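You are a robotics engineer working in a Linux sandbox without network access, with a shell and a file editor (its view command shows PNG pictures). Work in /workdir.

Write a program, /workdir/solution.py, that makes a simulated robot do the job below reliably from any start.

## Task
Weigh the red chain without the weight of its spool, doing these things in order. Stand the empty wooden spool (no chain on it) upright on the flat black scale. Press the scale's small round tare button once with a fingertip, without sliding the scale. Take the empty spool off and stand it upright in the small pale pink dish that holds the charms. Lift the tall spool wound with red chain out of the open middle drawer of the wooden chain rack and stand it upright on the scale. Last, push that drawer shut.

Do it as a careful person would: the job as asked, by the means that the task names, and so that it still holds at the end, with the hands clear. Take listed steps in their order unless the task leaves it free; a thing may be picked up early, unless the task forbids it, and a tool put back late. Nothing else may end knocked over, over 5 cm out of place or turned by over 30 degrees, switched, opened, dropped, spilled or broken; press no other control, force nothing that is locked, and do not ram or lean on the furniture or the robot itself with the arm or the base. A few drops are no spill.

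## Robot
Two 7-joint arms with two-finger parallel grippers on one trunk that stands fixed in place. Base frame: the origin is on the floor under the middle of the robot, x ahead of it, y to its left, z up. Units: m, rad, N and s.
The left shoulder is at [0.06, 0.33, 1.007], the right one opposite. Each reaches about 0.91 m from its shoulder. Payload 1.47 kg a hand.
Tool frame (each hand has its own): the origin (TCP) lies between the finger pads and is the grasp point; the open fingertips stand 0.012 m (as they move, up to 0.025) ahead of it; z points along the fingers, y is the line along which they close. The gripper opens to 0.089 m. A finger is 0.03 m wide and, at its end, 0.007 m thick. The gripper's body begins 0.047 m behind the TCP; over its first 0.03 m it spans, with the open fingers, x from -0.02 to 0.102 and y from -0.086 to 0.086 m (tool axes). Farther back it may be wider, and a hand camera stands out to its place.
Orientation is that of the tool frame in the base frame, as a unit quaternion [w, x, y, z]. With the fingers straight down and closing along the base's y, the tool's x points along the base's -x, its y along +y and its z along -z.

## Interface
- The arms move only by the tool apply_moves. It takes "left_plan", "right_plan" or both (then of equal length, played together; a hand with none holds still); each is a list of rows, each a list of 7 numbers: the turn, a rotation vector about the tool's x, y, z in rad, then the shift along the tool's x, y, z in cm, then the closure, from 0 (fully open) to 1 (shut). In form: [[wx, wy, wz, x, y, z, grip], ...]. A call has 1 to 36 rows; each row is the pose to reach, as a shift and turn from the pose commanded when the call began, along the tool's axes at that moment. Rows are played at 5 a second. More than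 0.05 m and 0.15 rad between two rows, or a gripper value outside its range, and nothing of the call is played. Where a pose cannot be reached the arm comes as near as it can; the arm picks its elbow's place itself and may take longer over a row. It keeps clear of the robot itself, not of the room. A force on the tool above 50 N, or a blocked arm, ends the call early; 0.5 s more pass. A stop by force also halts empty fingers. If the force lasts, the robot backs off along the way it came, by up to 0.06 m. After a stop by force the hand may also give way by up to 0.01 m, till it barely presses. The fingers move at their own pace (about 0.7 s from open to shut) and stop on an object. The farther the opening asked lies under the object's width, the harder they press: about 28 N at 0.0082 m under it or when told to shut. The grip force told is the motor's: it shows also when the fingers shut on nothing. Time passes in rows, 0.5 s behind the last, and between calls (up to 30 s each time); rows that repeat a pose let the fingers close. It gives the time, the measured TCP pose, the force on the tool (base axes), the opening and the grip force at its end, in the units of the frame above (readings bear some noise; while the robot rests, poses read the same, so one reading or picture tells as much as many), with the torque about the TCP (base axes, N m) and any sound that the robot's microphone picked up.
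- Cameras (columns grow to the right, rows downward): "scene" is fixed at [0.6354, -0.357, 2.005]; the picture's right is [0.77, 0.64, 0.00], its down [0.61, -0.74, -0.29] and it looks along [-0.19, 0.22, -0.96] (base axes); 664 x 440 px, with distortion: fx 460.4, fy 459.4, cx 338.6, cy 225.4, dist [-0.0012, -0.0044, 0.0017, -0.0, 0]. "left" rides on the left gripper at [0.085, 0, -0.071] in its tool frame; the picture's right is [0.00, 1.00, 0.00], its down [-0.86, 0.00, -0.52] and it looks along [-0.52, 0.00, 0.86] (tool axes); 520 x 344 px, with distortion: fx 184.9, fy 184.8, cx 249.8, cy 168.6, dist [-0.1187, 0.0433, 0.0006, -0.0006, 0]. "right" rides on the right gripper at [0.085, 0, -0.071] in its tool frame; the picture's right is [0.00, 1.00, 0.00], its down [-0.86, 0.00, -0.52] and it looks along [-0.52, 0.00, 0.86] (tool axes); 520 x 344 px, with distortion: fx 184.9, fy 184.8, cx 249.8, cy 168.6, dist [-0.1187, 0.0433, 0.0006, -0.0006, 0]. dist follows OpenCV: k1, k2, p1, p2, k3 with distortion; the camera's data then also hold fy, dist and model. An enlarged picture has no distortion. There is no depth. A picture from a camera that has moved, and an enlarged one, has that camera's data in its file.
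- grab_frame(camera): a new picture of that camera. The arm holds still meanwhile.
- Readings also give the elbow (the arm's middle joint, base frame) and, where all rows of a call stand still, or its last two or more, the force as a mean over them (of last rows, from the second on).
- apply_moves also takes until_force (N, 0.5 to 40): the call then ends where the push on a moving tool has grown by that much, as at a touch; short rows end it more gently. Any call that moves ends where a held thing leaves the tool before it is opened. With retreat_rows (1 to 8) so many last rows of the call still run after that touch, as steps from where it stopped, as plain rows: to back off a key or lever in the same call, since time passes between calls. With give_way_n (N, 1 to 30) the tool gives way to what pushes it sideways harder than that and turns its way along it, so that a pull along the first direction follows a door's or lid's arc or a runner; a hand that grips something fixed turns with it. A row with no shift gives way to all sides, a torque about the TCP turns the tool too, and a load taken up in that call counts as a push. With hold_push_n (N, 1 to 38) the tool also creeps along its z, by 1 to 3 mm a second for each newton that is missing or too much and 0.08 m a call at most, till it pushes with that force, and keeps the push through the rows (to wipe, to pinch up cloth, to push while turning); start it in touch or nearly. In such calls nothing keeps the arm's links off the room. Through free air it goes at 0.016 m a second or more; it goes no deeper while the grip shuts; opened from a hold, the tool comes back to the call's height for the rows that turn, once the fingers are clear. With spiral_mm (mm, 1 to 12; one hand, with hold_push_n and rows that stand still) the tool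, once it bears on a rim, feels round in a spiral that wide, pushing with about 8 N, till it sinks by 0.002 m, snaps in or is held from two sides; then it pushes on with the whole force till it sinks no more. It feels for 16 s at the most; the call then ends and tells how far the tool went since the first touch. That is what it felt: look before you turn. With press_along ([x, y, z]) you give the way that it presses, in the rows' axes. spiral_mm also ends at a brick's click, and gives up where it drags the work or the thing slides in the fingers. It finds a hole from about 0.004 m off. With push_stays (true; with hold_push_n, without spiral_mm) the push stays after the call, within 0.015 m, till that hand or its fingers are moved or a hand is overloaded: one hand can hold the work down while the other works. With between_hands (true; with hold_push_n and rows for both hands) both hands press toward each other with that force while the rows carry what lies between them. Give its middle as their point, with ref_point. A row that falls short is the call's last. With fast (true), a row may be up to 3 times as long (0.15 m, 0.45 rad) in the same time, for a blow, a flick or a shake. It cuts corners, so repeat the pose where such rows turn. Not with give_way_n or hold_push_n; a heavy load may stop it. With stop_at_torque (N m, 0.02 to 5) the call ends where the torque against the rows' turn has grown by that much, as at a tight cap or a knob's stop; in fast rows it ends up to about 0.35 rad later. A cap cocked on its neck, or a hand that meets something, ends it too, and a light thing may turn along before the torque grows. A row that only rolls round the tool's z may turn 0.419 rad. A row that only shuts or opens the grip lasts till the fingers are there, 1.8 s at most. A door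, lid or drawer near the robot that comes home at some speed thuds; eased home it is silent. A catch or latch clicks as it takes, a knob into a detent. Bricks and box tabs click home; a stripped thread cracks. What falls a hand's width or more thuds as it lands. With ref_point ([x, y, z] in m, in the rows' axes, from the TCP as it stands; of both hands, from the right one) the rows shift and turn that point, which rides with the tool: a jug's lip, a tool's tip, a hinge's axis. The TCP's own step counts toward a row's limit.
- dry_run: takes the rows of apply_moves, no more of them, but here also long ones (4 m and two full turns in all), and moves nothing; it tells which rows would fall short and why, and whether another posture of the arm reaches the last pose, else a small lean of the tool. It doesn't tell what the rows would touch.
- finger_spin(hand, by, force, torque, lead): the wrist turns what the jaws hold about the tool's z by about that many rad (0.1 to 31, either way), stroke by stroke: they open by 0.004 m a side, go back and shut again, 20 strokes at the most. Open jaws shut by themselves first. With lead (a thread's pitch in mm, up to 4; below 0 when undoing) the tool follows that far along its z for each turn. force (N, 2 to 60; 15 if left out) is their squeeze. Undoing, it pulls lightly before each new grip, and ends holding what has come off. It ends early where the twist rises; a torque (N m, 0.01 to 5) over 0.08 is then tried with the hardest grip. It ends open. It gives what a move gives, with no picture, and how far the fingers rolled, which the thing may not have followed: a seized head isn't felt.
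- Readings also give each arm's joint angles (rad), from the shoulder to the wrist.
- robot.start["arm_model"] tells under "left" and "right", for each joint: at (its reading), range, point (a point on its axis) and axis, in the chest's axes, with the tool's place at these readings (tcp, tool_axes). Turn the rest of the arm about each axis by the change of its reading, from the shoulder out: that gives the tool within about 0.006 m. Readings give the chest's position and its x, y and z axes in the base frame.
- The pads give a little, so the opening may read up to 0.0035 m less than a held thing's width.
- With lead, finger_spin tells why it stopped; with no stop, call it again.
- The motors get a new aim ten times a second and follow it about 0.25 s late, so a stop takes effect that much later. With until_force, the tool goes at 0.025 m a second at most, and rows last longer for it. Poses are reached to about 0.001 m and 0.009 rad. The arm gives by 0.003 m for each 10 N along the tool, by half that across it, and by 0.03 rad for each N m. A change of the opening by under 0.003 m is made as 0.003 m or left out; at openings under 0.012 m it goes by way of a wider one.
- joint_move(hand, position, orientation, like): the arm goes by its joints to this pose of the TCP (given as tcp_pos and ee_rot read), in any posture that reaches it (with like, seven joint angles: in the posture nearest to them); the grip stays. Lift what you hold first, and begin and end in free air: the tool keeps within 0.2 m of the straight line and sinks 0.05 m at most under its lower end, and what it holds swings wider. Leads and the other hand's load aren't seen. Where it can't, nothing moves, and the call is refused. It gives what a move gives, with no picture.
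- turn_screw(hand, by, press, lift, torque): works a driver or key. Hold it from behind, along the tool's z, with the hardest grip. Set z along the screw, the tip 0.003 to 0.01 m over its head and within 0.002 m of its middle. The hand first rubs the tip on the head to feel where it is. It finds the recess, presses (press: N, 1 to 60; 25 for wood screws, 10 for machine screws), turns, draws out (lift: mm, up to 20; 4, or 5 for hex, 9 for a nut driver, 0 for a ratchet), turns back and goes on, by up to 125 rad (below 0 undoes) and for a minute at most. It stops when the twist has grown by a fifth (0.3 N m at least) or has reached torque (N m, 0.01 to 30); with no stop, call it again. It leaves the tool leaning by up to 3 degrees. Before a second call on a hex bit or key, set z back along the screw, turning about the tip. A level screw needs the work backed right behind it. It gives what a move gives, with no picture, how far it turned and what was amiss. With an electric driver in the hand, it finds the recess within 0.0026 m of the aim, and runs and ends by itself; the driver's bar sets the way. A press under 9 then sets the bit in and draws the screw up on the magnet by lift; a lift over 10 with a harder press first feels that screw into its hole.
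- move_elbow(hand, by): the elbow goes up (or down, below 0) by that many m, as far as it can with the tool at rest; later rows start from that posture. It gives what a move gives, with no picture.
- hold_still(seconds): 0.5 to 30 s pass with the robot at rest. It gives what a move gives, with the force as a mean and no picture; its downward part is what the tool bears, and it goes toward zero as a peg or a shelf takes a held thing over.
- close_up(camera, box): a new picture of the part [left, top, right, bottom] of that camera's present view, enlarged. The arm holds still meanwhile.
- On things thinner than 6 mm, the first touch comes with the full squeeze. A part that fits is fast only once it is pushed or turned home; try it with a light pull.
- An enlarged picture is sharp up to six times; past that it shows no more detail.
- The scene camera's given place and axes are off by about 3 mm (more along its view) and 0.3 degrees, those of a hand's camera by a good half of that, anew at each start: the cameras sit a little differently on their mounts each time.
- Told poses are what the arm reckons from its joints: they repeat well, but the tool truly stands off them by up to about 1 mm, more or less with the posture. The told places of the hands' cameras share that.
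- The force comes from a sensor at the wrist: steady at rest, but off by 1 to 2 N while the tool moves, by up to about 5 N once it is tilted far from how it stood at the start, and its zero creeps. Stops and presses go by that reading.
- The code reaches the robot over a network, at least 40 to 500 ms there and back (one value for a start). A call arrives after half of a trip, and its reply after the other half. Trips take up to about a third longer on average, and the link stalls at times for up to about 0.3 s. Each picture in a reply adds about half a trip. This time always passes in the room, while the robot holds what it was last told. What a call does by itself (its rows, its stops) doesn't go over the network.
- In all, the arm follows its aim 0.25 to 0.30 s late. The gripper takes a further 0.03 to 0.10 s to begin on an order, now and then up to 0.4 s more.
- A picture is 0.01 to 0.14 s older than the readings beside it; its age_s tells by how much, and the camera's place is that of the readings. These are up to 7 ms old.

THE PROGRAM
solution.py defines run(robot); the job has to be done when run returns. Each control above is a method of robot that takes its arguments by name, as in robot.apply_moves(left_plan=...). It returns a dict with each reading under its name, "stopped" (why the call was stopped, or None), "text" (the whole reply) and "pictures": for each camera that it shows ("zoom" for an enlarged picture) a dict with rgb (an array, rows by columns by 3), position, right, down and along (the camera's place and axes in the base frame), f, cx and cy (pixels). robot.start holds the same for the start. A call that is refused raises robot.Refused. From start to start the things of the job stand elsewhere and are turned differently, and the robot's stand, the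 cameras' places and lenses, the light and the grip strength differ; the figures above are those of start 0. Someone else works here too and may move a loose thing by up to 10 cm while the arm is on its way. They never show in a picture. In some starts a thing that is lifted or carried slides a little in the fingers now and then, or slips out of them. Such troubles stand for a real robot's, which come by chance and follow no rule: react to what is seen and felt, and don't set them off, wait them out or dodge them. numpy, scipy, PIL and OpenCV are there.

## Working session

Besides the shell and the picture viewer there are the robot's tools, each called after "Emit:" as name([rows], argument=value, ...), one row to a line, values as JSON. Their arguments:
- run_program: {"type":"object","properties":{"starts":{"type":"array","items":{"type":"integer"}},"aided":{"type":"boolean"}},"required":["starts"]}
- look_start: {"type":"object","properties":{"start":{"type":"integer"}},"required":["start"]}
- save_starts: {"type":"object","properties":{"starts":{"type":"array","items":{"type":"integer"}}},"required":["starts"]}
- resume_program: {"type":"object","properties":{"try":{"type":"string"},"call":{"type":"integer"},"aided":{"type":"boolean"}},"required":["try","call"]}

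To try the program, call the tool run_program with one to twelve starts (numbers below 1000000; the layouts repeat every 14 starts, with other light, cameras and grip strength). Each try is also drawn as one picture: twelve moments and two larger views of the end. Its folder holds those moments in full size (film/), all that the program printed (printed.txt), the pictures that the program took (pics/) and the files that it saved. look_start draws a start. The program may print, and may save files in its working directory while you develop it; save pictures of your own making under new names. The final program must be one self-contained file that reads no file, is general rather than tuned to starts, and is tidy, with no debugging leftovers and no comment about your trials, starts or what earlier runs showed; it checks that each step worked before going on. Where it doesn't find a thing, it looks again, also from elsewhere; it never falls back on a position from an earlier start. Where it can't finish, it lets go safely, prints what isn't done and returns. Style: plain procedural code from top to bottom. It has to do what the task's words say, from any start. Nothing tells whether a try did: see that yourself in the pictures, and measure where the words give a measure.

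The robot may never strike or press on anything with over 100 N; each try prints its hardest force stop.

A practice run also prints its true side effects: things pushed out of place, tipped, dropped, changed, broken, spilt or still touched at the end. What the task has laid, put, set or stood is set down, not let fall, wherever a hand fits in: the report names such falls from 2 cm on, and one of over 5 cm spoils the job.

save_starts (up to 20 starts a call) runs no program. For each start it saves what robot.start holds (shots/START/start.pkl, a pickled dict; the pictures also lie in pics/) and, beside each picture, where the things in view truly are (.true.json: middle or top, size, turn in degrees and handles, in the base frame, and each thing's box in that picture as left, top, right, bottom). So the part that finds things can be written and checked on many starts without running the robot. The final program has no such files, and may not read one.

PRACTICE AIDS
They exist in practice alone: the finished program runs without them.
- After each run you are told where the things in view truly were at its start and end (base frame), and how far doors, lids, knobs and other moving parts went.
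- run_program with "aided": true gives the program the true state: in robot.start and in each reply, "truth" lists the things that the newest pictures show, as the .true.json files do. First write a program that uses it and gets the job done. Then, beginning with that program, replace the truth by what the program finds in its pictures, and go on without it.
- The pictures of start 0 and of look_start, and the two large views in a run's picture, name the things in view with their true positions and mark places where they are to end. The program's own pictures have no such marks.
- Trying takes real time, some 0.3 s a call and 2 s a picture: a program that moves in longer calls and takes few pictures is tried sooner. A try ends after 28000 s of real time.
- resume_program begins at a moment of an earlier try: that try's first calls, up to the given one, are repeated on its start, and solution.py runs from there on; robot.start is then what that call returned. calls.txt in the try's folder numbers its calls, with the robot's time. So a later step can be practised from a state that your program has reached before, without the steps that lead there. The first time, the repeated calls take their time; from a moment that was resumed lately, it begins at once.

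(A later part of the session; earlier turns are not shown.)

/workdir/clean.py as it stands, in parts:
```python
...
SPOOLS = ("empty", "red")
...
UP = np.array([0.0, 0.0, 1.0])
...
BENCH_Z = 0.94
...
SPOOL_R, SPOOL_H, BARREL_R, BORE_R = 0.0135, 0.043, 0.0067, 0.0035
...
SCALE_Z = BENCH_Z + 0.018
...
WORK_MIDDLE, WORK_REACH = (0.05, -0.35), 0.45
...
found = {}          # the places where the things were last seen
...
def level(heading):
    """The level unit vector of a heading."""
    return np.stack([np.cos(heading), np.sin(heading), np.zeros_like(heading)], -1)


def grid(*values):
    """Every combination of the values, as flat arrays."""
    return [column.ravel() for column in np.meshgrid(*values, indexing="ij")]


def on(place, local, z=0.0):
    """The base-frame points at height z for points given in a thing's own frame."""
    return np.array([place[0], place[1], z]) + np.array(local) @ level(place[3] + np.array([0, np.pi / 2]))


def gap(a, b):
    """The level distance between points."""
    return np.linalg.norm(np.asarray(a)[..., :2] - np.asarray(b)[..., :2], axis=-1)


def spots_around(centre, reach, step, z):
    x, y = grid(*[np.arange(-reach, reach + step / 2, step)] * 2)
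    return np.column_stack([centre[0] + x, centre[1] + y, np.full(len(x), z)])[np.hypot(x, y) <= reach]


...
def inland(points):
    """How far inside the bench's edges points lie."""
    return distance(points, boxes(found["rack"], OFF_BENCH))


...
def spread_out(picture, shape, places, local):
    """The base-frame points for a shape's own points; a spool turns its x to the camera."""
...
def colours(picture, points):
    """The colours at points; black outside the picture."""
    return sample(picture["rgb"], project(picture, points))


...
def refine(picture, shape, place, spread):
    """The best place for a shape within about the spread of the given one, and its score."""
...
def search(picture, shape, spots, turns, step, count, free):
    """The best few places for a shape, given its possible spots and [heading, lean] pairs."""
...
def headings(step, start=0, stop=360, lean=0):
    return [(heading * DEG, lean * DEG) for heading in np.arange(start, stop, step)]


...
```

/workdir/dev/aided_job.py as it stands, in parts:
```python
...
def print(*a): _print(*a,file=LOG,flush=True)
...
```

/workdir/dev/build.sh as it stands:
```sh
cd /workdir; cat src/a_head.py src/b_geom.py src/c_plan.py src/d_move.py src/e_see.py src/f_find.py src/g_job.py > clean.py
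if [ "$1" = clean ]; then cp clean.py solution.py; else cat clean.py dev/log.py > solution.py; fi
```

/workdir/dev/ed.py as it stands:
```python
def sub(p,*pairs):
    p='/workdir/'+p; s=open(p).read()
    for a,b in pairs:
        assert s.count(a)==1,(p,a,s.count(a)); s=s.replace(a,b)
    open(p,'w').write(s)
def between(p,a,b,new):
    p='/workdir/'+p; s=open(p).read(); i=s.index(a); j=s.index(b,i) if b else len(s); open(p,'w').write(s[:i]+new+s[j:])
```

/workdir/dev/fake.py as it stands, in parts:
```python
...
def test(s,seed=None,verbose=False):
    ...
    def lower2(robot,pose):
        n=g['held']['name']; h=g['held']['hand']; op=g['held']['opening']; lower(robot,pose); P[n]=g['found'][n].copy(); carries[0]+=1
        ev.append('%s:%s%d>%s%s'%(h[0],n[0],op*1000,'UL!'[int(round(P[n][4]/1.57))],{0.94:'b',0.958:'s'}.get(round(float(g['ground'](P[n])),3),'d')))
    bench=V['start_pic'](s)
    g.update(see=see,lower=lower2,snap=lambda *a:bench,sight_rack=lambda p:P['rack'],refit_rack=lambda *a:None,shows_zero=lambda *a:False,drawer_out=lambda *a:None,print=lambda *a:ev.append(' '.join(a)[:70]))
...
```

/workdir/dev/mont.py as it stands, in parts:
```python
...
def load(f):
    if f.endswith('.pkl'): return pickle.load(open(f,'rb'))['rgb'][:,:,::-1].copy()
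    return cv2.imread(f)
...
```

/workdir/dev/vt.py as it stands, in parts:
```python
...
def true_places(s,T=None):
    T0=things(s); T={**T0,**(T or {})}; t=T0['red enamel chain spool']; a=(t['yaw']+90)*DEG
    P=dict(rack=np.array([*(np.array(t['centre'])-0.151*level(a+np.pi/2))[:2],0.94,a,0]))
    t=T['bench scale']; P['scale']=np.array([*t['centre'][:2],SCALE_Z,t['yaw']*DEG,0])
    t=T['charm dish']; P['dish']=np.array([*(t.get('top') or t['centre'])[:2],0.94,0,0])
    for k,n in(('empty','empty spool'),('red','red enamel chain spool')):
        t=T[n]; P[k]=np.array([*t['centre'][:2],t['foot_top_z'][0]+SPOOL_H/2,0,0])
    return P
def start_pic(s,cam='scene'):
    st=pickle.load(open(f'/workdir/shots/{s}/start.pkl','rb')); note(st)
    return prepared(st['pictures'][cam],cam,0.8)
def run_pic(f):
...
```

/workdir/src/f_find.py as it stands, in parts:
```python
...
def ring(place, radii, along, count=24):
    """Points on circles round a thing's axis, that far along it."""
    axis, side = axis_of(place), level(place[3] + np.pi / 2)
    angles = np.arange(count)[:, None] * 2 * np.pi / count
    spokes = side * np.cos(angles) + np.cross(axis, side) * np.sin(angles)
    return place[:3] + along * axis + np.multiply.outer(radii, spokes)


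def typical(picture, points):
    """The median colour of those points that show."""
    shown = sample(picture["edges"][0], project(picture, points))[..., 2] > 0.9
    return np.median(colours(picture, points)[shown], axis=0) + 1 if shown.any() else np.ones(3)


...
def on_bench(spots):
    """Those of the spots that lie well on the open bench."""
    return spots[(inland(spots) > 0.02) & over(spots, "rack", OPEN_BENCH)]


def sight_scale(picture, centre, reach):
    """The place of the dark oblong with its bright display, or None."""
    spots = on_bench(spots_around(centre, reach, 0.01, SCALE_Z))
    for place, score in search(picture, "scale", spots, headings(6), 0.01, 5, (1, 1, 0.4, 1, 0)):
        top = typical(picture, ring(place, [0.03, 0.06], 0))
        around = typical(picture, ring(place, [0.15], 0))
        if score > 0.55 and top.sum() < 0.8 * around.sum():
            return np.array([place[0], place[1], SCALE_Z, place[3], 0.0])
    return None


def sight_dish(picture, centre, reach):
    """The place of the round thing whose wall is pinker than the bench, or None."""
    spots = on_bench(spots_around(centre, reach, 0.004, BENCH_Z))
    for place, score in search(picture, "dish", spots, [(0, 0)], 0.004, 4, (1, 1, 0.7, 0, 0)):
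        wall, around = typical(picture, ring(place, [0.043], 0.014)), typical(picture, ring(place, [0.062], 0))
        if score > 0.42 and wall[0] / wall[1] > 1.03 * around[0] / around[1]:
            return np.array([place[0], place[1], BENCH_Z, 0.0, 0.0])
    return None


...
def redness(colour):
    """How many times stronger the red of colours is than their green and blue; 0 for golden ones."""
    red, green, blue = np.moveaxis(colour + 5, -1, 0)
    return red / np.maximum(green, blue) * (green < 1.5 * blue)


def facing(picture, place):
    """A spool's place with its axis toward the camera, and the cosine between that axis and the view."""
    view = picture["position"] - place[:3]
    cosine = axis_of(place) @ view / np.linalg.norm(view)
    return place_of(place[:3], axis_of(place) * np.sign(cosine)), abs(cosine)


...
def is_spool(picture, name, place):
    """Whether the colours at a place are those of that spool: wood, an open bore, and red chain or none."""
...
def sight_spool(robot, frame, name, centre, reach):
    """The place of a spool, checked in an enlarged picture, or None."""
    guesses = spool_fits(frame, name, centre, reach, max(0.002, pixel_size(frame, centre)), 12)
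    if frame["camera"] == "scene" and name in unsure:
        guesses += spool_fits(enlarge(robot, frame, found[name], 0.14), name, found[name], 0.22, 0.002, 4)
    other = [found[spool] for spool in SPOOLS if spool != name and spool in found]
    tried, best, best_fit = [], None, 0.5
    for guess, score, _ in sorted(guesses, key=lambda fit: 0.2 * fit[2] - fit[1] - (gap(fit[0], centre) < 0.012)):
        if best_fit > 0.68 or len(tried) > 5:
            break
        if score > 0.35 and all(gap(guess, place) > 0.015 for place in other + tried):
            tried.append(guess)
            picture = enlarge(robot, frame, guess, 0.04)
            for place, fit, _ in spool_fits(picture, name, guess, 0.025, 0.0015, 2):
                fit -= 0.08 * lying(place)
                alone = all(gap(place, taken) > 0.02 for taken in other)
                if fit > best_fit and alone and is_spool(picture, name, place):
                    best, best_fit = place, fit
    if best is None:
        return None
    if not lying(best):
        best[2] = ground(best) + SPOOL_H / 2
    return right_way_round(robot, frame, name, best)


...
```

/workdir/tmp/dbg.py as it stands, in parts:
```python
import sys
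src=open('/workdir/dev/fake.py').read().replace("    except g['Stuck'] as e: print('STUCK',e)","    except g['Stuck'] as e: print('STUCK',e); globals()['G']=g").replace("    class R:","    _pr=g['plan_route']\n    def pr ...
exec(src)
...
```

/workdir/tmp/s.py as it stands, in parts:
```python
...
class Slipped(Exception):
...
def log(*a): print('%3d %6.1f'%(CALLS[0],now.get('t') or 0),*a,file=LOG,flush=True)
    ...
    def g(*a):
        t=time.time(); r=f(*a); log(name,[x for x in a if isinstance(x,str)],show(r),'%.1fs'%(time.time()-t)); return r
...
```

```bash
cd /workdir && cat > tmp/dishstat.py <<'EOF'
exec(open('/workdir/dev/vt.py').read())
part=int(sys.argv[1])
fs=sorted(glob.glob('/workdir/runs/0[12][0-9]_*/x_003_scene.pkl')+glob.glob('/workdir/runs/022_start200/x_0*_scene.pkl'))
items=[('s',s) for s in range(74)]+[('r',f) for f in fs]
for kind,x in items[part::2]:
    if kind=='s': p=start_pic(x); P=true_places(x)
    else:
        try: p,P=run_pic(x)
        except Exception as e: continue
    found.clear(); found.update(rack=P['rack'],drawer=P['rack'])
    spots=on_bench(spots_around(on(P['rack'],WORK_MIDDLE,BENCH_Z),0.6,0.004,BENCH_Z))
    out=[]
    for place,score in search(p,'dish',spots,[(0,0)],0.004,4,(1,1,0.7,0,0)):
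        wall,around=typical(p,ring(place,[0.043],0.014)),typical(p,ring(place,[0.062],0))
        out.append((gap(place,P['dish'])<0.012,score,wall[0]/wall[1]/(around[0]/around[1]),wall.sum()/around.sum(),wall.sum(),inland(place)))
    t=[o for o in out if o[0]][:1]; f=[o for o in out if not o[0]][:1]
    print(str(x)[-30:],' T ',*['%.2f'%v for o in t for v in o[1:]],' F ',*['%.2f'%v for o in f for v in o[1:]],'scale_in %.3f'%inland(P['scale']),flush=True)
EOF
export OMP_NUM_THREADS=1; (python3 tmp/dishstat.py 0 > tmp/d0.txt &  python3 tmp/dishstat.py 1 > tmp/d1.txt; wait); cat tmp/d0.txt tmp/d1.txt > tmp/d.txt; wc -l tmp/d.txt; python3 - <<'EOF'
import numpy as np
T=[];F=[];S=[]
for l in open('/workdir/tmp/d.txt'):
    n,r=l.split(' T '); t,f=r.split(' F '); f,s=f.split('scale_in'); t=list(map(float,t.split())); f=list(map(float,f.split())); S.append(float(s))
    if t: T.append(t)
    else: print('no true',l.strip())
    if f: F.append(f)
    if f and f[0]>0.42 and t: print('strong false',l.strip())
for n,A in(('T',T),('F',F)): print(n,len(A)); print(np.percentile(A,[0,2,10,50,90,98,100],axis=0).round(2))
print(min(S))
EOF
```

```text
167 tmp/d.txt
strong false 2  T  0.76 1.14 0.85 516.05 0.13  F  0.49 1.00 0.84 526.11 0.13 scale_in 0.097
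strong false 4  T  0.68 1.04 1.00 499.65 0.05  F  0.48 1.05 0.98 476.95 0.04 scale_in 0.084
strong false 6  T  0.67 1.11 0.92 486.84 0.09  F  0.54 1.08 0.81 436.06 0.08 scale_in 0.142
strong false 8  T  0.58 1.09 0.94 600.38 0.11  F  0.54 1.07 0.86 559.86 0.10 scale_in 0.078
strong false 10  T  0.66 1.08 0.91 444.59 0.06  F  0.54 1.02 0.86 451.77 0.07 scale_in 0.131
strong false 12  T  0.80 1.07 0.86 515.33 0.08  F  0.57 1.05 0.77 466.40 0.08 scale_in 0.067
strong false 14  T  0.82 1.11 0.82 464.81 0.16  F  0.54 1.01 0.80 461.17 0.15 scale_in 0.155
strong false 16  T  0.52 1.04 0.81 481.93 0.14  F  0.76 1.09 0.89 520.99 0.15 scale_in 0.097
strong false 20  T  0.63 1.09 0.96 452.57 0.10  F  0.47 1.06 0.83 411.09 0.09 scale_in 0.142
strong false 24  T  0.74 1.10 0.85 524.64 0.06  F  0.61 1.08 0.77 472.22 0.08 scale_in 0.131
strong false 26  T  0.85 1.06 0.81 465.39 0.07  F  0.55 1.04 0.76 444.15 0.09 scale_in 0.067
strong false 28  T  0.77 1.14 0.85 604.68 0.16  F  0.53 1.05 0.84 588.40 0.15 scale_in 0.155
strong false 30  T  0.75 1.07 0.88 491.28 0.14  F  0.50 0.96 0.91 521.68 0.12 scale_in 0.097
strong false 32  T  0.61 1.10 0.94 494.82 0.06  F  0.49 1.04 0.90 497.38 0.05 scale_in 0.084
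strong false 34  T  0.70 1.12 0.85 565.45 0.10  F  0.53 1.07 0.80 528.16 0.08 scale_in 0.142
strong false 36  T  0.72 1.07 0.94 577.03 0.11  F  0.51 1.09 0.83 504.15 0.11 scale_in 0.078
strong false 38  T  0.63 1.14 0.88 546.41 0.06  F  0.57 1.08 0.85 544.82 0.07 scale_in 0.131
strong false 40  T  0.81 1.09 0.85 532.54 0.07  F  0.57 1.06 0.79 490.60 0.09 scale_in 0.067
strong false 42  T  0.79 1.09 0.80 464.90 0.15  F  0.51 1.00 0.80 460.21 0.14 scale_in 0.155
strong false 44  T  0.80 1.13 0.83 474.90 0.14  F  0.55 1.11 0.78 446.09 0.14 scale_in 0.097
strong false 48  T  0.67 1.11 0.92 423.77 0.10  F  0.54 1.07 0.81 390.70 0.09 scale_in 0.142
strong false 52  T  0.69 1.13 0.89 607.14 0.07  F  0.54 0.95 0.87 596.22 0.07 scale_in 0.131
strong false 54  T  0.71 1.12 0.92 450.59 0.07  F  0.50 1.09 0.83 415.26 0.08 scale_in 0.067
strong false 58  T  0.72 1.11 0.90 464.24 0.14  F  0.50 1.09 0.82 416.90 0.14 scale_in 0.097
strong false 60  T  0.60 1.14 0.91 430.16 0.05  F  0.51 0.97 0.95 465.16 0.04 scale_in 0.084
strong false 62  T  0.67 1.09 0.92 436.98 0.09  F  0.57 1.09 0.81 400.77 0.08 scale_in 0.142
strong false 64  T  0.63 1.10 0.89 558.99 0.11  F  0.54 1.09 0.83 543.12 0.10 scale_in 0.078
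strong false 66  T  0.62 1.13 0.86 554.66 0.06  F  0.56 1.03 0.87 574.77 0.07 scale_in 0.131
no true 68  T   F  0.74 1.13 0.86 526.42 0.08 scale_in 0.067
strong false 70  T  0.71 1.12 0.92 528.27 0.15  F  0.50 1.08 0.82 464.55 0.15 scale_in 0.155
strong false 72  T  0.77 1.08 0.85 571.80 0.14  F  0.56 1.03 0.80 550.57 0.13 scale_in 0.097
strong false ns/015_start25/x_003_scene.pkl  T  0.63 1.11 0.96 454.96 0.10  F  0.50 1.08 0.81 400.49 0.09 scale_in 0.151
strong false ns/016_start29/x_003_scene.pkl  T  0.70 1.09 0.88 537.84 0.18  F  0.47 1.02 0.81 514.79 0.19 scale_in 0.143
strong false ns/016_start33/x_003_scene.pkl  T  0.73 1.10 0.91 487.85 0.10  F  0.51 1.07 0.74 401.27 0.08 scale_in 0.104
strong false ns/016_start35/x_003_scene.pkl  T  0.70 1.08 0.89 599.41 0.17  F  0.52 1.04 0.81 558.54 0.16 scale_in 0.093
strong false ns/016_start37/x_003_scene.pkl  T  0.81 1.07 0.77 475.66 0.15  F  0.56 1.08 0.74 447.17 0.16 scale_in 0.161
strong false ns/016_start40/x_003_scene.pkl  T  0.81 1.09 0.84 528.48 0.07  F  0.56 1.05 0.78 489.01 0.09 scale_in 0.067
strong false ns/017_start26/x_003_scene.pkl  T  0.85 1.07 0.77 443.20 0.07  F  0.55 1.04 0.77 446.55 0.09 scale_in 0.067
strong false ns/017_start36/x_003_scene.pkl  T  0.72 1.08 0.94 574.69 0.11  F  0.51 1.00 0.85 517.80 0.11 scale_in 0.077
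strong false ns/017_start42/x_003_scene.pkl  T  0.79 1.08 0.80 464.00 0.15  F  0.51 1.02 0.78 451.04 0.14 scale_in 0.155
strong false ns/018_start43/x_003_scene.pkl  T  0.81 1.09 0.76 381.66 0.19  F  0.53 1.02 0.70 367.82 0.21 scale_in 0.143
strong false ns/018_start49/x_003_scene.pkl  T  0.76 1.12 0.88 532.19 0.16  F  0.55 1.03 0.88 542.59 0.17 scale_in 0.093
strong false ns/018_start51/x_003_scene.pkl  T  0.71 1.10 0.86 632.01 0.15  F  0.59 1.13 0.79 593.60 0.16 scale_in 0.161
strong false s/019_start101/x_003_scene.pkl  T  0.60 1.08 0.89 466.66 0.04  F  0.44 1.00 0.97 467.99 0.19 scale_in 0.091
strong false s/019_start103/x_003_scene.pkl  T  0.73 1.14 0.90 491.84 0.09  F  0.56 1.10 0.82 463.36 0.07 scale_in 0.104
strong false s/019_start105/x_003_scene.pkl  T  0.70 1.12 0.85 600.34 0.16  F  0.49 0.97 0.88 600.09 0.16 scale_in 0.093
strong false s/019_start107/x_003_scene.pkl  T  0.74 1.10 0.90 508.71 0.15  F  0.45 1.00 0.84 505.06 0.17 scale_in 0.161
strong false s/019_start109/x_003_scene.pkl  T  0.69 1.13 0.89 488.97 0.11  F  0.49 1.06 0.76 443.42 0.09 scale_in 0.151
strong false s/020_start113/x_003_scene.pkl  T  0.79 1.06 0.84 546.46 0.19  F  0.50 0.99 0.81 534.70 0.20 scale_in 0.143
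no true s/020_start115/x_003_scene.pkl  T   F  0.66 1.11 0.92 501.82 0.04 scale_in 0.091
strong false s/020_start117/x_003_scene.pkl  T  0.71 1.12 0.92 492.08 0.10  F  0.54 1.08 0.78 433.34 0.08 scale_in 0.104
strong false s/020_start121/x_003_scene.pkl  T  0.71 1.10 0.87 620.06 0.15  F  0.52 1.11 0.80 585.15 0.16 scale_in 0.161
strong false s/020_start123/x_003_scene.pkl  T  0.74 1.14 0.89 456.69 0.10  F  0.53 1.00 0.85 458.22 0.08 scale_in 0.151
strong false s/021_start127/x_003_scene.pkl  T  0.75 1.11 0.87 512.81 0.19  F  0.56 1.04 0.78 472.46 0.21 scale_in 0.143
strong false s/021_start129/x_003_scene.pkl  T  0.68 1.12 0.91 488.86 0.05  F  0.45 1.11 0.71 387.79 0.31 scale_in 0.091
strong false s/021_start133/x_003_scene.pkl  T  0.79 1.12 0.84 537.90 0.16  F  0.61 1.03 0.80 521.50 0.16 scale_in 0.093
strong false s/021_start135/x_003_scene.pkl  T  0.80 1.08 0.80 498.82 0.15  F  0.51 1.04 0.76 473.29 0.16 scale_in 0.161
strong false s/022_start200/x_002_scene.pkl  T  0.70 1.01 1.07 523.93 0.05  F  0.49 0.99 0.91 468.69 0.04 scale_in 0.084
strong false s/022_start200/x_003_scene.pkl  T  0.69 1.00 1.03 512.21 0.05  F  0.47 0.97 0.93 478.17 0.04 scale_in 0.084
strong false s/022_start200/x_021_scene.pkl  T  0.69 1.01 1.05 518.35 0.05  F  0.49 0.98 0.91 467.64 0.04 scale_in 0.084
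strong false s/022_start200/x_040_scene.pkl  T  0.66 1.00 0.96 459.24 0.05  F  0.46 0.95 0.95 490.55 0.05 scale_in 0.084
strong false s/022_start200/x_048_scene.pkl  T  0.68 1.00 1.05 516.73 0.05  F  0.48 0.96 0.92 469.46 0.04 scale_in 0.084
strong false s/022_start200/x_051_scene.pkl  T  0.68 1.01 1.06 515.50 0.05  F  0.47 0.96 0.92 470.96 0.04 scale_in 0.084
no true s/022_start200/x_057_scene.pkl  T   F  0.28 1.03 1.26 536.82 0.07 scale_in 0.084
strong false s/022_start201/x_003_scene.pkl  T  0.72 1.07 0.91 490.09 0.10  F  0.50 1.05 0.81 458.44 0.07 scale_in 0.104
strong false s/022_start203/x_003_scene.pkl  T  0.77 1.14 0.85 397.02 0.17  F  0.59 1.08 0.81 367.37 0.18 scale_in 0.093
strong false s/022_start205/x_003_scene.pkl  T  0.70 1.10 0.88 509.40 0.15  F  0.54 1.04 0.80 484.07 0.17 scale_in 0.161
strong false s/022_start207/x_003_scene.pkl  T  0.56 1.06 1.03 542.70 0.10  F  0.49 1.04 0.85 470.46 0.08 scale_in 0.151
strong false s/022_start209/x_003_scene.pkl  T  0.70 1.12 0.91 554.88 0.13  F  0.54 1.10 0.83 508.54 0.13 scale_in 0.167
strong false s/022_start211/x_003_scene.pkl  T  0.70 1.12 0.87 565.48 0.19  F  0.55 1.05 0.83 556.27 0.20 scale_in 0.143
strong false 1  T  0.78 1.06 0.81 542.75 0.19  F  0.56 1.05 0.74 516.80 0.20 scale_in 0.143
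strong false 5  T  0.73 1.15 0.87 411.34 0.10  F  0.58 1.10 0.82 395.13 0.08 scale_in 0.104
strong false 7  T  0.72 1.08 0.87 659.21 0.16  F  0.51 1.06 0.78 587.35 0.16 scale_in 0.093
strong false 9  T  0.82 1.10 0.84 513.85 0.16  F  0.55 1.05 0.82 487.10 0.16 scale_in 0.161
strong false 11  T  0.71 1.14 0.82 501.80 0.11  F  0.52 1.04 0.87 531.56 0.09 scale_in 0.151
strong false 13  T  0.77 1.12 0.83 474.17 0.13  F  0.55 1.09 0.78 449.42 0.13 scale_in 0.167
strong false 15  T  0.69 1.11 0.93 560.75 0.19  F  0.53 1.09 0.84 532.20 0.20 scale_in 0.143
strong false 19  T  0.70 1.08 0.89 515.75 0.09  F  0.53 1.03 0.76 460.87 0.07 scale_in 0.104
strong false 21  T  0.76 1.12 0.86 596.52 0.17  F  0.54 1.02 0.83 600.95 0.17 scale_in 0.093
strong false 23  T  0.83 1.09 0.70 426.17 0.15  F  0.57 1.05 0.72 419.60 0.17 scale_in 0.161
strong false 25  T  0.64 1.12 0.96 452.86 0.10  F  0.51 1.10 0.83 405.83 0.09 scale_in 0.151
strong false 29  T  0.44 0.98 0.85 529.18 0.20  F  0.71 1.10 0.88 536.70 0.18 scale_in 0.143
strong false 33  T  0.73 1.10 0.89 479.31 0.10  F  0.52 1.06 0.74 400.84 0.08 scale_in 0.104
strong false 35  T  0.70 1.08 0.88 597.09 0.17  F  0.51 1.03 0.82 558.54 0.16 scale_in 0.093
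strong false 37  T  0.81 1.08 0.77 478.24 0.15  F  0.56 1.08 0.75 455.76 0.16 scale_in 0.161
strong false 39  T  0.67 1.10 0.95 562.72 0.10  F  0.51 1.08 0.83 515.41 0.09 scale_in 0.151
strong false 41  T  0.69 1.10 0.87 659.27 0.13  F  0.52 1.04 0.84 637.74 0.13 scale_in 0.167
strong false 43  T  0.79 1.08 0.77 383.79 0.19  F  0.52 1.02 0.70 369.10 0.21 scale_in 0.143
strong false 49  T  0.76 1.12 0.88 530.42 0.16  F  0.53 1.05 0.82 513.60 0.16 scale_in 0.093
strong false 51  T  0.71 1.10 0.86 631.01 0.15  F  0.59 1.13 0.79 594.94 0.16 scale_in 0.161
strong false 53  T  0.63 1.11 0.93 448.77 0.10  F  0.52 1.05 0.80 418.16 0.09 scale_in 0.151
strong false 55  T  0.74 1.15 0.90 603.76 0.13  F  0.58 1.09 0.82 552.72 0.13 scale_in 0.167
strong false 57  T  0.80 1.05 0.82 467.22 0.20  F  0.51 1.06 0.76 454.15 0.21 scale_in 0.143
strong false 61  T  0.57 1.05 0.94 486.26 0.09  F  0.50 1.06 0.84 448.02 0.08 scale_in 0.104
strong false 63  T  0.72 1.09 0.90 504.49 0.17  F  0.55 1.10 0.79 452.34 0.16 scale_in 0.093
strong false 65  T  0.75 1.10 0.82 500.39 0.15  F  0.54 1.04 0.78 483.99 0.16 scale_in 0.161
strong false 67  T  0.71 1.13 0.89 518.46 0.10  F  0.53 1.08 0.81 473.61 0.09 scale_in 0.151
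strong false 69  T  0.69 1.13 0.87 532.55 0.13  F  0.53 1.08 0.88 521.62 0.13 scale_in 0.167
strong false 71  T  0.53 1.08 0.80 476.87 0.19  F  0.74 1.10 0.89 522.60 0.18 scale_in 0.143
strong false 73  T  0.65 1.12 0.92 478.91 0.05  F  0.44 0.97 0.96 444.08 0.20 scale_in 0.091
strong false ns/015_start19/x_003_scene.pkl  T  0.70 1.09 0.87 500.58 0.09  F  0.53 1.02 0.77 459.63 0.07 scale_in 0.104
strong false ns/016_start28/x_003_scene.pkl  T  0.78 1.13 0.85 598.95 0.16  F  0.52 1.02 0.85 593.88 0.15 scale_in 0.155
strong false ns/016_start30/x_003_scene.pkl  T  0.75 1.07 0.88 492.59 0.14  F  0.50 0.95 0.91 520.68 0.12 scale_in 0.097
strong false ns/016_start34/x_003_scene.pkl  T  0.69 1.12 0.86 567.19 0.10  F  0.52 1.08 0.80 526.71 0.08 scale_in 0.142
strong false ns/016_start36/x_003_scene.pkl  T  0.72 1.08 0.94 574.69 0.11  F  0.51 1.00 0.85 517.80 0.11 scale_in 0.077
strong false ns/016_start38/x_003_scene.pkl  T  0.63 1.14 0.88 542.29 0.06  F  0.57 1.06 0.85 543.02 0.07 scale_in 0.131
strong false ns/017_start20/x_003_scene.pkl  T  0.63 1.11 0.96 450.72 0.10  F  0.48 1.01 0.85 419.51 0.09 scale_in 0.142
strong false ns/017_start35/x_003_scene.pkl  T  0.70 1.08 0.89 599.41 0.17  F  0.52 1.04 0.81 558.51 0.16 scale_in 0.093
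strong false ns/017_start41/x_003_scene.pkl  T  0.70 1.08 0.87 656.79 0.13  F  0.52 1.03 0.84 631.90 0.13 scale_in 0.167
strong false ns/018_start20/x_003_scene.pkl  T  0.63 1.11 0.96 450.72 0.10  F  0.48 1.01 0.85 419.51 0.09 scale_in 0.142
strong false ns/018_start44/x_003_scene.pkl  T  0.80 1.14 0.84 476.02 0.14  F  0.55 1.11 0.78 445.90 0.14 scale_in 0.097
strong false ns/018_start46/x_003_scene.pkl  T  0.76 1.10 0.86 520.70 0.05  F  0.43 0.97 0.92 436.05 0.19 scale_in 0.083
strong false ns/018_start48/x_003_scene.pkl  T  0.67 1.11 0.93 424.93 0.10  F  0.54 1.07 0.80 391.55 0.09 scale_in 0.142
strong false ns/018_start50/x_003_scene.pkl  T  0.68 1.10 0.95 523.60 0.11  F  0.52 1.07 0.85 478.25 0.11 scale_in 0.078
strong false s/019_start100/x_003_scene.pkl  T  0.76 1.07 0.82 511.00 0.14  F  0.49 1.01 0.80 478.02 0.12 scale_in 0.097
strong false s/019_start102/x_003_scene.pkl  T  0.57 1.06 0.92 537.38 0.05  F  0.49 1.02 0.90 535.62 0.05 scale_in 0.084
strong false s/019_start104/x_003_scene.pkl  T  0.69 1.10 0.93 533.33 0.10  F  0.56 1.07 0.82 476.79 0.09 scale_in 0.142
strong false s/019_start106/x_003_scene.pkl  T  0.60 1.10 0.92 413.56 0.12  F  0.53 1.07 0.84 372.46 0.12 scale_in 0.078
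strong false s/019_start108/x_003_scene.pkl  T  0.58 1.14 0.85 579.86 0.06  F  0.58 1.05 0.86 603.52 0.08 scale_in 0.131
strong false s/019_start110/x_003_scene.pkl  T  0.81 1.09 0.83 457.04 0.08  F  0.57 1.06 0.76 408.61 0.09 scale_in 0.067
strong false s/020_start112/x_003_scene.pkl  T  0.75 1.15 0.83 623.64 0.16  F  0.52 1.04 0.86 615.63 0.15 scale_in 0.155
strong false s/020_start114/x_003_scene.pkl  T  0.69 1.14 0.87 547.89 0.13  F  0.53 1.07 0.81 513.43 0.13 scale_in 0.097
strong false s/020_start116/x_003_scene.pkl  T  0.63 1.08 0.95 537.15 0.06  F  0.51 1.00 1.03 567.82 0.05 scale_in 0.084
strong false s/020_start120/x_003_scene.pkl  T  0.56 1.11 0.94 470.37 0.11  F  0.46 1.02 0.91 472.69 0.12 scale_in 0.077
strong false s/020_start122/x_003_scene.pkl  T  0.69 1.09 0.89 654.43 0.06  F  0.56 1.11 0.72 549.98 0.08 scale_in 0.131
strong false s/021_start124/x_003_scene.pkl  T  0.74 1.12 0.87 509.04 0.08  F  0.53 1.03 0.86 505.88 0.09 scale_in 0.067
strong false s/021_start128/x_003_scene.pkl  T  0.77 1.12 0.85 568.34 0.13  F  0.56 1.04 0.80 550.90 0.14 scale_in 0.097
strong false s/021_start130/x_003_scene.pkl  T  0.75 1.05 0.89 558.81 0.05  F  0.47 0.93 1.03 535.03 0.04 scale_in 0.084
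strong false s/021_start132/x_003_scene.pkl  T  0.74 1.14 0.88 475.20 0.10  F  0.53 1.02 0.80 436.83 0.09 scale_in 0.142
strong false s/021_start134/x_003_scene.pkl  T  0.76 1.10 0.87 526.76 0.11  F  0.53 1.03 0.76 451.22 0.10 scale_in 0.078
strong false s/022_start200/x_001_scene.pkl  T  0.68 1.01 1.04 519.98 0.05  F  0.50 0.98 0.92 474.75 0.04 scale_in 0.084
strong false s/022_start200/x_003_scene.pkl  T  0.69 1.00 1.03 512.21 0.05  F  0.47 0.97 0.93 478.17 0.04 scale_in 0.084
strong false s/022_start200/x_004_scene.pkl  T  0.68 0.98 1.07 519.38 0.05  F  0.48 0.95 0.93 479.31 0.04 scale_in 0.084
strong false s/022_start200/x_022_scene.pkl  T  0.69 1.01 1.04 514.47 0.05  F  0.49 0.93 0.92 469.98 0.04 scale_in 0.084
strong false s/022_start200/x_041_scene.pkl  T  0.68 1.01 0.98 471.14 0.05  F  0.48 0.98 0.94 483.68 0.05 scale_in 0.084
strong false s/022_start200/x_049_scene.pkl  T  0.68 0.99 1.07 517.70 0.05  F  0.50 0.97 0.91 465.82 0.04 scale_in 0.084
strong false s/022_start200/x_052_scene.pkl  T  0.68 0.98 1.04 505.65 0.05  F  0.49 0.96 0.93 466.02 0.04 scale_in 0.084
strong false s/022_start200/x_064_scene.pkl  T  0.69 1.00 1.06 516.64 0.05  F  0.48 0.97 0.92 469.76 0.04 scale_in 0.084
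strong false s/022_start202/x_003_scene.pkl  T  0.64 1.09 0.93 543.00 0.10  F  0.50 1.00 0.84 533.34 0.07 scale_in 0.142
strong false s/022_start204/x_003_scene.pkl  T  0.60 1.09 0.94 500.75 0.11  F  0.56 1.11 0.88 484.35 0.10 scale_in 0.078
strong false s/022_start206/x_003_scene.pkl  T  0.66 1.09 0.93 525.77 0.07  F  0.54 1.02 0.78 469.76 0.08 scale_in 0.131
strong false s/022_start208/x_003_scene.pkl  T  0.73 1.10 0.91 575.83 0.08  F  0.50 1.12 0.85 526.91 0.09 scale_in 0.067
no true s/022_start210/x_003_scene.pkl  T   F  0.74 1.15 0.83 396.88 0.15 scale_in 0.155
T 163
[[4.4000e-01 9.8000e-01 7.0000e-01 3.8166e+02 4.0000e-02]
 [5.3000e-01 9.9000e-01 7.7000e-01 4.1187e+02 5.0000e-02]
 [6.0000e-01 1.0400e+00 8.2000e-01 4.5062e+02 5.0000e-02]
 [7.0000e-01 1.1000e+00 8.9000e-01 5.1575e+02 1.0000e-01]
 [7.9000e-01 1.1400e+00 9.6000e-01 6.0015e+02 1.7000e-01]
 [8.2000e-01 1.1500e+00 1.0600e+00 6.4905e+02 1.9000e-01]
 [8.5000e-01 1.1600e+00 1.0700e+00 6.5927e+02 2.0000e-01]]
F 149
[[2.8000e-01 9.3000e-01 7.0000e-01 3.6737e+02 4.0000e-02]
 [4.0000e-01 9.5000e-01 7.2000e-01 3.7233e+02 4.0000e-02]
 [4.7000e-01 9.7000e-01 7.6000e-01 4.0832e+02 4.0000e-02]
 [5.2000e-01 1.0400e+00 8.3000e-01 4.7817e+02 1.0000e-01]
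 [5.7000e-01 1.1000e+00 9.2000e-01 5.6145e+02 1.9000e-01]
 [7.4000e-01 1.1300e+00 1.0300e+00 6.0400e+02 2.1000e-01]
 [7.6000e-01 1.1500e+00 1.2600e+00 6.3774e+02 3.1000e-01]]
0.067
```

```bash
cd /workdir && cat > tmp/dishstat.py <<'EOF'
exec(open('/workdir/dev/vt.py').read())
part=int(sys.argv[1])
import re
fs=[]
for d in sorted(glob.glob('/workdir/runs/019_*')+glob.glob('/workdir/runs/022_*')):
    for l in open(d+'/log.txt'):
        m=re.search(r'SEE (\w+) dish (\w+) pics (\d+)-',l)
        if m: fs+=glob.glob(d+'/x_%03d_*'%int(m[3]))
items=[('s',s) for s in range(0,74,2)]+[('r',f) for f in fs]
R=[]
for kind,x in items[part::2]:
    if kind=='s': p=start_pic(x); P=true_places(x)
    else:
        p,P=run_pic(x); F=p['state'].get('found') or {}
        s=int(x.split('start')[1].split('/')[0])
        last=[l for l in open(os.path.dirname(x)+'/log.txt') if re.search('SEE (left|right) dish True',l)][-1]
        P['dish'][:2]=list(map(float,last.split('[')[1].split()[:2]))
    found.clear(); found.update(rack=P['rack'],drawer=P['rack'])
    spots=on_bench(spots_around(on(P['rack'],WORK_MIDDLE,BENCH_Z),0.6,0.004,BENCH_Z))
    row=[]
    for sel in (gap(spots,P['dish'])<0.03,gap(spots,P['dish'])>0.06):
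        place,score=search(p,'dish',spots[sel],[(0,0)],0.004,3,(1,1,0.7,0,0))[0]
        wall,around=typical(p,ring(place,[0.043],0.014)),typical(p,ring(place,[0.062],0))
        row+=[score,wall[0]/wall[1]/(around[0]/around[1]),wall.sum()/around.sum()]
    R.append((str(x)[-28:],p['camera']=='scene',row))
pickle.dump(R,open(f'/workdir/tmp/d{part}.pkl','wb'))
EOF
export OMP_NUM_THREADS=1; (python3 tmp/dishstat.py 0 &  python3 tmp/dishstat.py 1; wait); python3 - <<'EOF'
import numpy as np,pickle
np.set_printoptions(suppress=True,precision=2)
R=pickle.load(open('/workdir/tmp/d0.pkl','rb'))+pickle.load(open('/workdir/tmp/d1.pkl','rb'))
for sc in (True,False):
    A=np.array([r[2] for r in R if r[1]==sc]); print('scene' if sc else 'hand',len(A)); print(np.percentile(A,[0,2,10,50,90,98,100],axis=0))
for r in R:
    if r[2][3]>0.46 or (r[2][0]<0.5 and '200' not in r[0]): print(r[0],np.array(r[2]))
EOF
```

```text
Traceback (most recent call last):
  File "/workdir/tmp/dishstat.py", line 16, in <module>
    last=[l for l in open(os.path.dirname(x)+'/log.txt') if re.search('SEE (left|right) dish True',l)][-1]
         ~~~~~~~~~~~~~~~~~~~~~~~~~~~~~~~~~~~~~~~~~~~~~~~~~~~~~~~~~~~~~~~~~~~~~~~~~~~~~~~~~~~~~~~~~~~~~^^^^
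IndexError: list index out of range
Traceback (most recent call last):
  File "<stdin>", line 3, in <module>
FileNotFoundError: [Errno 2] No such file or directory: '/workdir/tmp/d0.pkl'
```

```bash
cd /workdir && sed -i "s|last=\[l for l in open(os.path.dirname(x)+'/log.txt') if re.search('SEE (left\|right) dish True',l)\]\[-1\]|XX|" tmp/dishstat.py && python3 - <<'EOF'
s=open('/workdir/tmp/dishstat.py').read()
i=s.index("        s=int(x.split"); j=s.index("        P['dish'][:2]")
s=s[:i]+"        L=open(os.path.dirname(x)+'/log.txt').readlines(); last=([l for l in L if re.search('SEE (left|right) dish True',l)] or [l for l in L if 'dish True' in l])[-1]\n"+s[j:]
open('/workdir/tmp/dishstat.py','w').write(s)
EOF
export OMP_NUM_THREADS=1; (python3 tmp/dishstat.py 0 &  python3 tmp/dishstat.py 1; wait); python3 - <<'EOF'
import numpy as np,pickle
np.set_printoptions(suppress=True,precision=2)
R=pickle.load(open('/workdir/tmp/d0.pkl','rb'))+pickle.load(open('/workdir/tmp/d1.pkl','rb'))
for sc in (True,False):
    A=np.array([r[2] for r in R if r[1]==sc]); print('scene' if sc else 'hand',len(A)); print(np.percentile(A,[0,2,10,50,90,98,100],axis=0))
for r in R:
    if r[2][3]>0.46 or (r[2][0]<0.5 and '200' not in r[0]): print(r[0],np.array(r[2]))
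EOF
```

```text
scene 90
[[0.56 0.98 0.75 0.24 0.85 0.3 ]
 [0.56 0.99 0.77 0.25 0.86 0.57]
 [0.6  1.05 0.81 0.27 0.94 0.71]
 [0.7  1.1  0.88 0.38 1.01 0.95]
 [0.78 1.14 0.98 0.44 1.13 1.22]
 [0.82 1.16 1.06 0.46 1.41 1.66]
 [0.85 1.17 1.07 0.49 1.43 1.77]]
hand 65
[[0.   0.62 0.02 0.   0.65 0.12]
 [0.19 0.7  0.72 0.05 0.82 0.14]
 [0.63 1.05 0.77 0.26 0.98 0.29]
 [0.76 1.12 0.86 0.32 1.01 0.66]
 [0.81 1.14 1.01 0.4  1.43 1.  ]
 [0.82 1.15 2.4  0.42 1.54 1.04]
 [0.87 1.17 3.03 0.45 1.74 1.43]]
16 [0.76 1.09 0.89 0.49 1.   0.73]
```

```bash
cd /workdir && cat > tmp/scalestat.py <<'EOF'
exec(open('/workdir/dev/vt.py').read())
part=int(sys.argv[1])
import re
fs=[]
for d in sorted(glob.glob('/workdir/runs/019_*')+glob.glob('/workdir/runs/022_*')):
    for k,l in enumerate([l for l in open(d+'/log.txt') if re.search(r'SEE \w+ scale',l)]):
        m=re.search(r'SEE (\w+) scale (\w+) pics (\d+)-',l)
        if k in(0,1,3,4): fs+=glob.glob(d+'/x_%03d_*'%int(m[3]))
items=[('s',s) for s in range(0,74)]+[('r',f) for f in fs]
R=[]
for kind,x in items[part::2]:
    if kind=='s': p=start_pic(x); P=true_places(x)
    else:
        p,P=run_pic(x)
        L=open(os.path.dirname(x)+'/log.txt').readlines(); last=[l for l in L if 'scale True' in l][1]
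        P['scale'][:2]=list(map(float,last.split('[')[1].split()[:2]))
    found.clear(); found.update(rack=P['rack'],drawer=P['rack'])
    spots=on_bench(spots_around(on(P['rack'],WORK_MIDDLE,BENCH_Z),0.45,0.01,SCALE_Z))
    row=[]
    for sel in (gap(spots,P['scale'])<0.05,gap(spots,P['scale'])>0.09):
        place,score=search(p,'scale',spots[sel],headings(6),0.01,3,(1,1,0.4,1,0))[0]
        top,around=typical(p,ring(place,[0.03,0.06],0)),typical(p,ring(place,[0.15],0))
        row+=[score,top.sum()/around.sum()]
    R.append((str(x)[-28:],p['camera']=='scene',row))
pickle.dump(R,open(f'/workdir/tmp/d{part}.pkl','wb'))
EOF
export OMP_NUM_THREADS=1; (timeout 560 python3 tmp/scalestat.py 0 &  timeout 560 python3 tmp/scalestat.py 1; wait); python3 - <<'EOF'
import numpy as np,pickle
np.set_printoptions(suppress=True,precision=2)
R=pickle.load(open('/workdir/tmp/d0.pkl','rb'))+pickle.load(open('/workdir/tmp/d1.pkl','rb'))
for sc in (True,False):
    A=np.array([r[2] for r in R if r[1]==sc]); print('scene' if sc else 'hand',len(A)); print(np.percentile(A,[0,2,10,50,90,98,100],axis=0))
for r in R:
    if r[2][2]>0.52 or r[2][0]<0.62 or r[2][1]>0.7: print(r[0],np.array(r[2]))
EOF
```

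```text
Traceback (most recent call last):
  File "/workdir/tmp/scalestat.py", line 15, in <module>
    L=open(os.path.dirname(x)+'/log.txt').readlines(); last=[l for l in L if 'scale True' in l][1]
                                                            ~~~~~~~~~~~~~~~~~~~~~~~~~~~~~~~~~~~^^^
IndexError: list index out of range
Traceback (most recent call last):
  File "<stdin>", line 5, in <module>
ValueError: setting an array element with a sequence. The requested array has an inhomogeneous shape after 1 dimensions. The detected shape was (105,) + inhomogeneous part.
```

```bash
cd /workdir && sed -i "s/if 'scale True' in l\]\[1\]/if 'scale True' in l][:2][-1]/" tmp/scalestat.py; rm tmp/d?.pkl; export OMP_NUM_THREADS=1; (timeout 560 python3 tmp/scalestat.py 0 &  timeout 560 python3 tmp/scalestat.py 1; wait); python3 - <<'EOF'
import numpy as np,pickle
np.set_printoptions(suppress=True,precision=2)
R=pickle.load(open('/workdir/tmp/d0.pkl','rb'))+pickle.load(open('/workdir/tmp/d1.pkl','rb'))
for sc in (True,False):
    A=np.array([r[2] for r in R if r[1]==sc]); print('scene' if sc else 'hand',len(A)); print(np.percentile(A,[0,2,10,50,90,98,100],axis=0))
for r in R:
    if r[2][2]>0.52 or r[2][0]<0.62 or r[2][1]>0.7: print(r[0],np.array(r[2]))
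EOF
```

```text
scene 98
[[0.8  0.18 0.29 0.  ]
 [0.82 0.19 0.29 0.24]
 [0.86 0.2  0.32 0.87]
 [0.92 0.27 0.38 1.3 ]
 [0.95 0.64 0.43 3.95]
 [0.95 0.68 0.45 4.43]
 [0.96 0.77 0.46 4.86]]
hand 69
[[0.65 0.18 0.24 0.01]
 [0.67 0.18 0.26 0.01]
 [0.75 0.19 0.28 0.54]
 [0.86 0.24 0.35 1.2 ]
 [0.91 0.32 0.43 2.76]
 [0.93 0.41 0.5  4.21]
 [0.94 0.44 0.52 4.75]]
2 [0.82 0.73 0.33 0.98]
022_start200/x_002_scene.pkl [0.92 0.77 0.34 1.3 ]
```

```bash
cd /workdir && cat > tmp/e2.py <<'EOF'
from ed import sub, between
sub('src/f_find.py',
('''"""The place of the dark oblong with its bright display, or None."""''','''"""The place of the oblong with its display, or None. A faint outline counts if its top is dark."""'''),
('''        if score > 0.55 and top.sum() < 0.8 * around.sum():''','''        if score > (0.55 if top.sum() < 0.8 * around.sum() else 0.65):'''),
('''"""The place of the round thing whose wall is pinker than the bench, or None."""''','''"""The place of the round dish, or None. A faint outline counts if its wall is pinker than the bench."""'''),
('''        if score > 0.42 and wall[0] / wall[1] > 1.03 * around[0] / around[1]:''','''        if score > (0.47 if wall[0] / wall[1] > 1.03 * around[0] / around[1] else 0.54):'''))
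EOF
PYTHONPATH=dev python3 tmp/e2.py && sh dev/build.sh; cat > tmp/spstat.py <<'EOF'
exec(open('/workdir/dev/vt.py').read())
import re
R=[]
for d in sorted(glob.glob('/workdir/runs/019_*')+glob.glob('/workdir/runs/02[012]_*')):
    for l in open(d+'/log.txt'):
        m=re.search(r'SEE (\w+) (empty|red) True pics (\d+)-(\d+) \[([^\]]*)\]',l)
        if not m: continue
        place=np.array(list(map(float,m[5].split())))
        if abs(np.cos(place[4]))<0.9: continue
        f=glob.glob(d+'/x_%03d_*'%(int(m[3])+1))[0]
        p,P=run_pic(f); place[4]=0
        place,fit=refine(p,'face',place,(0.0015,0.0015,0.002,0,0))
        if fit<0.5: continue
        angle, along = grid(np.linspace(-0.7, 0.7, 7), np.linspace(-0.013, 0.013, 14))
        barrel = colours(p, spread_out(p, "profile", place, 0.008 * level(angle) + np.outer(along, UP)))
        wood = typical(p, ring(place, [0.006, 0.008, 0.0105], SPOOL_H / 2))
        bore = colours(p, ring(place, [0.0015, 0.0026], SPOOL_H / 2)).sum(-1)
        R.append((f[14:],m[1]=='scene',m[2],[fit,wood[2]/wood[0],wood[0],*(np.percentile(bore,[10,25])/wood.sum()),np.mean(redness(barrel)>2),facing(p,place)[1]]))
pickle.dump(R,open('/workdir/tmp/sp.pkl','wb'))
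np.set_printoptions(precision=2)
for sc in (True,False):
  for n in SPOOLS:
    A=np.array([r[3] for r in R if r[1]==sc and r[2]==n]); print('scene' if sc else 'hand',n,len(A),'fit b/r red bore10 bore25 redshare cos'); print(np.percentile(A,[0,2,50,98,100],axis=0))
EOF
OMP_NUM_THREADS=1 python3 tmp/spstat.py
```

```text
scene empty 57 fit b/r red bore10 bore25 redshare cos
[[  0.83   0.57 154.54   0.05   0.05   0.     0.87]
 [  0.85   0.58 165.86   0.07   0.08   0.     0.88]
 [  0.93   0.69 210.44   0.11   0.14   0.     0.96]
 [  0.98   0.79 255.29   0.19   0.21   0.     0.99]
 [  0.99   0.81 255.84   0.2    0.27   0.     1.  ]]
scene red 23 fit b/r red bore10 bore25 redshare cos
[[  0.72   0.72 169.29   0.03   0.1    0.     0.9 ]
 [  0.73   0.73 173.74   0.03   0.1    0.     0.9 ]
 [  0.83   0.83 229.6    0.13   0.21   0.07   0.98]
 [  0.91   1.   255.97   0.31   0.48   0.53   1.  ]
 [  0.93   1.   255.98   0.34   0.51   0.54   1.  ]]
hand empty 152 fit b/r red bore10 bore25 redshare cos
[[  0.79   0.62 126.89   0.03   0.06   0.     0.9 ]
 [  0.84   0.64 135.52   0.04   0.06   0.     0.94]
 [  0.94   0.72 198.35   0.09   0.11   0.     1.  ]
 [  1.     0.97 255.81   0.28   0.31   0.     1.  ]
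 [  1.     1.   255.98   0.35   0.38   0.     1.  ]]
hand red 111 fit b/r red bore10 bore25 redshare cos
[[  0.73   0.71 143.17   0.02   0.04   0.     0.92]
 [  0.81   0.72 157.09   0.03   0.04   0.     0.92]
 [  0.9    0.8  201.15   0.14   0.2    0.29   0.93]
 [  0.96   0.89 252.76   0.2    0.29   0.4    1.  ]
 [  0.97   0.95 255.05   0.22   0.31   0.42   1.  ]]
```

```bash
cd /workdir && cat > tmp/e3.py <<'EOF'
from ed import sub, between
sub('src/f_find.py',
('''                if fit > best_fit and alone and is_spool(picture, name, place):
''','''                unmoved = name in found and name not in tumbled and fit > 0.72 and gap(place, found[name]) < 0.01
                if fit > best_fit and alone and (unmoved or is_spool(picture, name, place)):
'''))
EOF
PYTHONPATH=dev python3 tmp/e3.py && sh dev/build.sh && awk 'length>120{print FILENAME": "FNR": "length}' clean.py; cd tmp; sed -i "s/ep=None//; s/lower(robot,pose); P\[n\]/lower(robot,pose); P[n]/" ../dev/fake.py; python3 - <<'EOF'
s=open('/workdir/dev/fake.py').read()
a="""round(float(g['ground'](P[n])),3),'d')))
"""
if 'return True #lower' not in s: s=s.replace(a,a+"        return True #lower\n")
open('/workdir/dev/fake.py','w').write(s)
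EOF
OMP_NUM_THREADS=1 python3 ../dev/fake.py 4 3:1
```

```text
4 None l:e48>Us l:e48>Ud l:r39>Us Done. | rows 535 edge 0.027 cpu 14
3 1 r:e48>Us slip empty lean 90 z 0.971 r:e56>Lb r:e39>Ud l:r39>Us Done. | rows 707 edge 0.030 cpu 29
```

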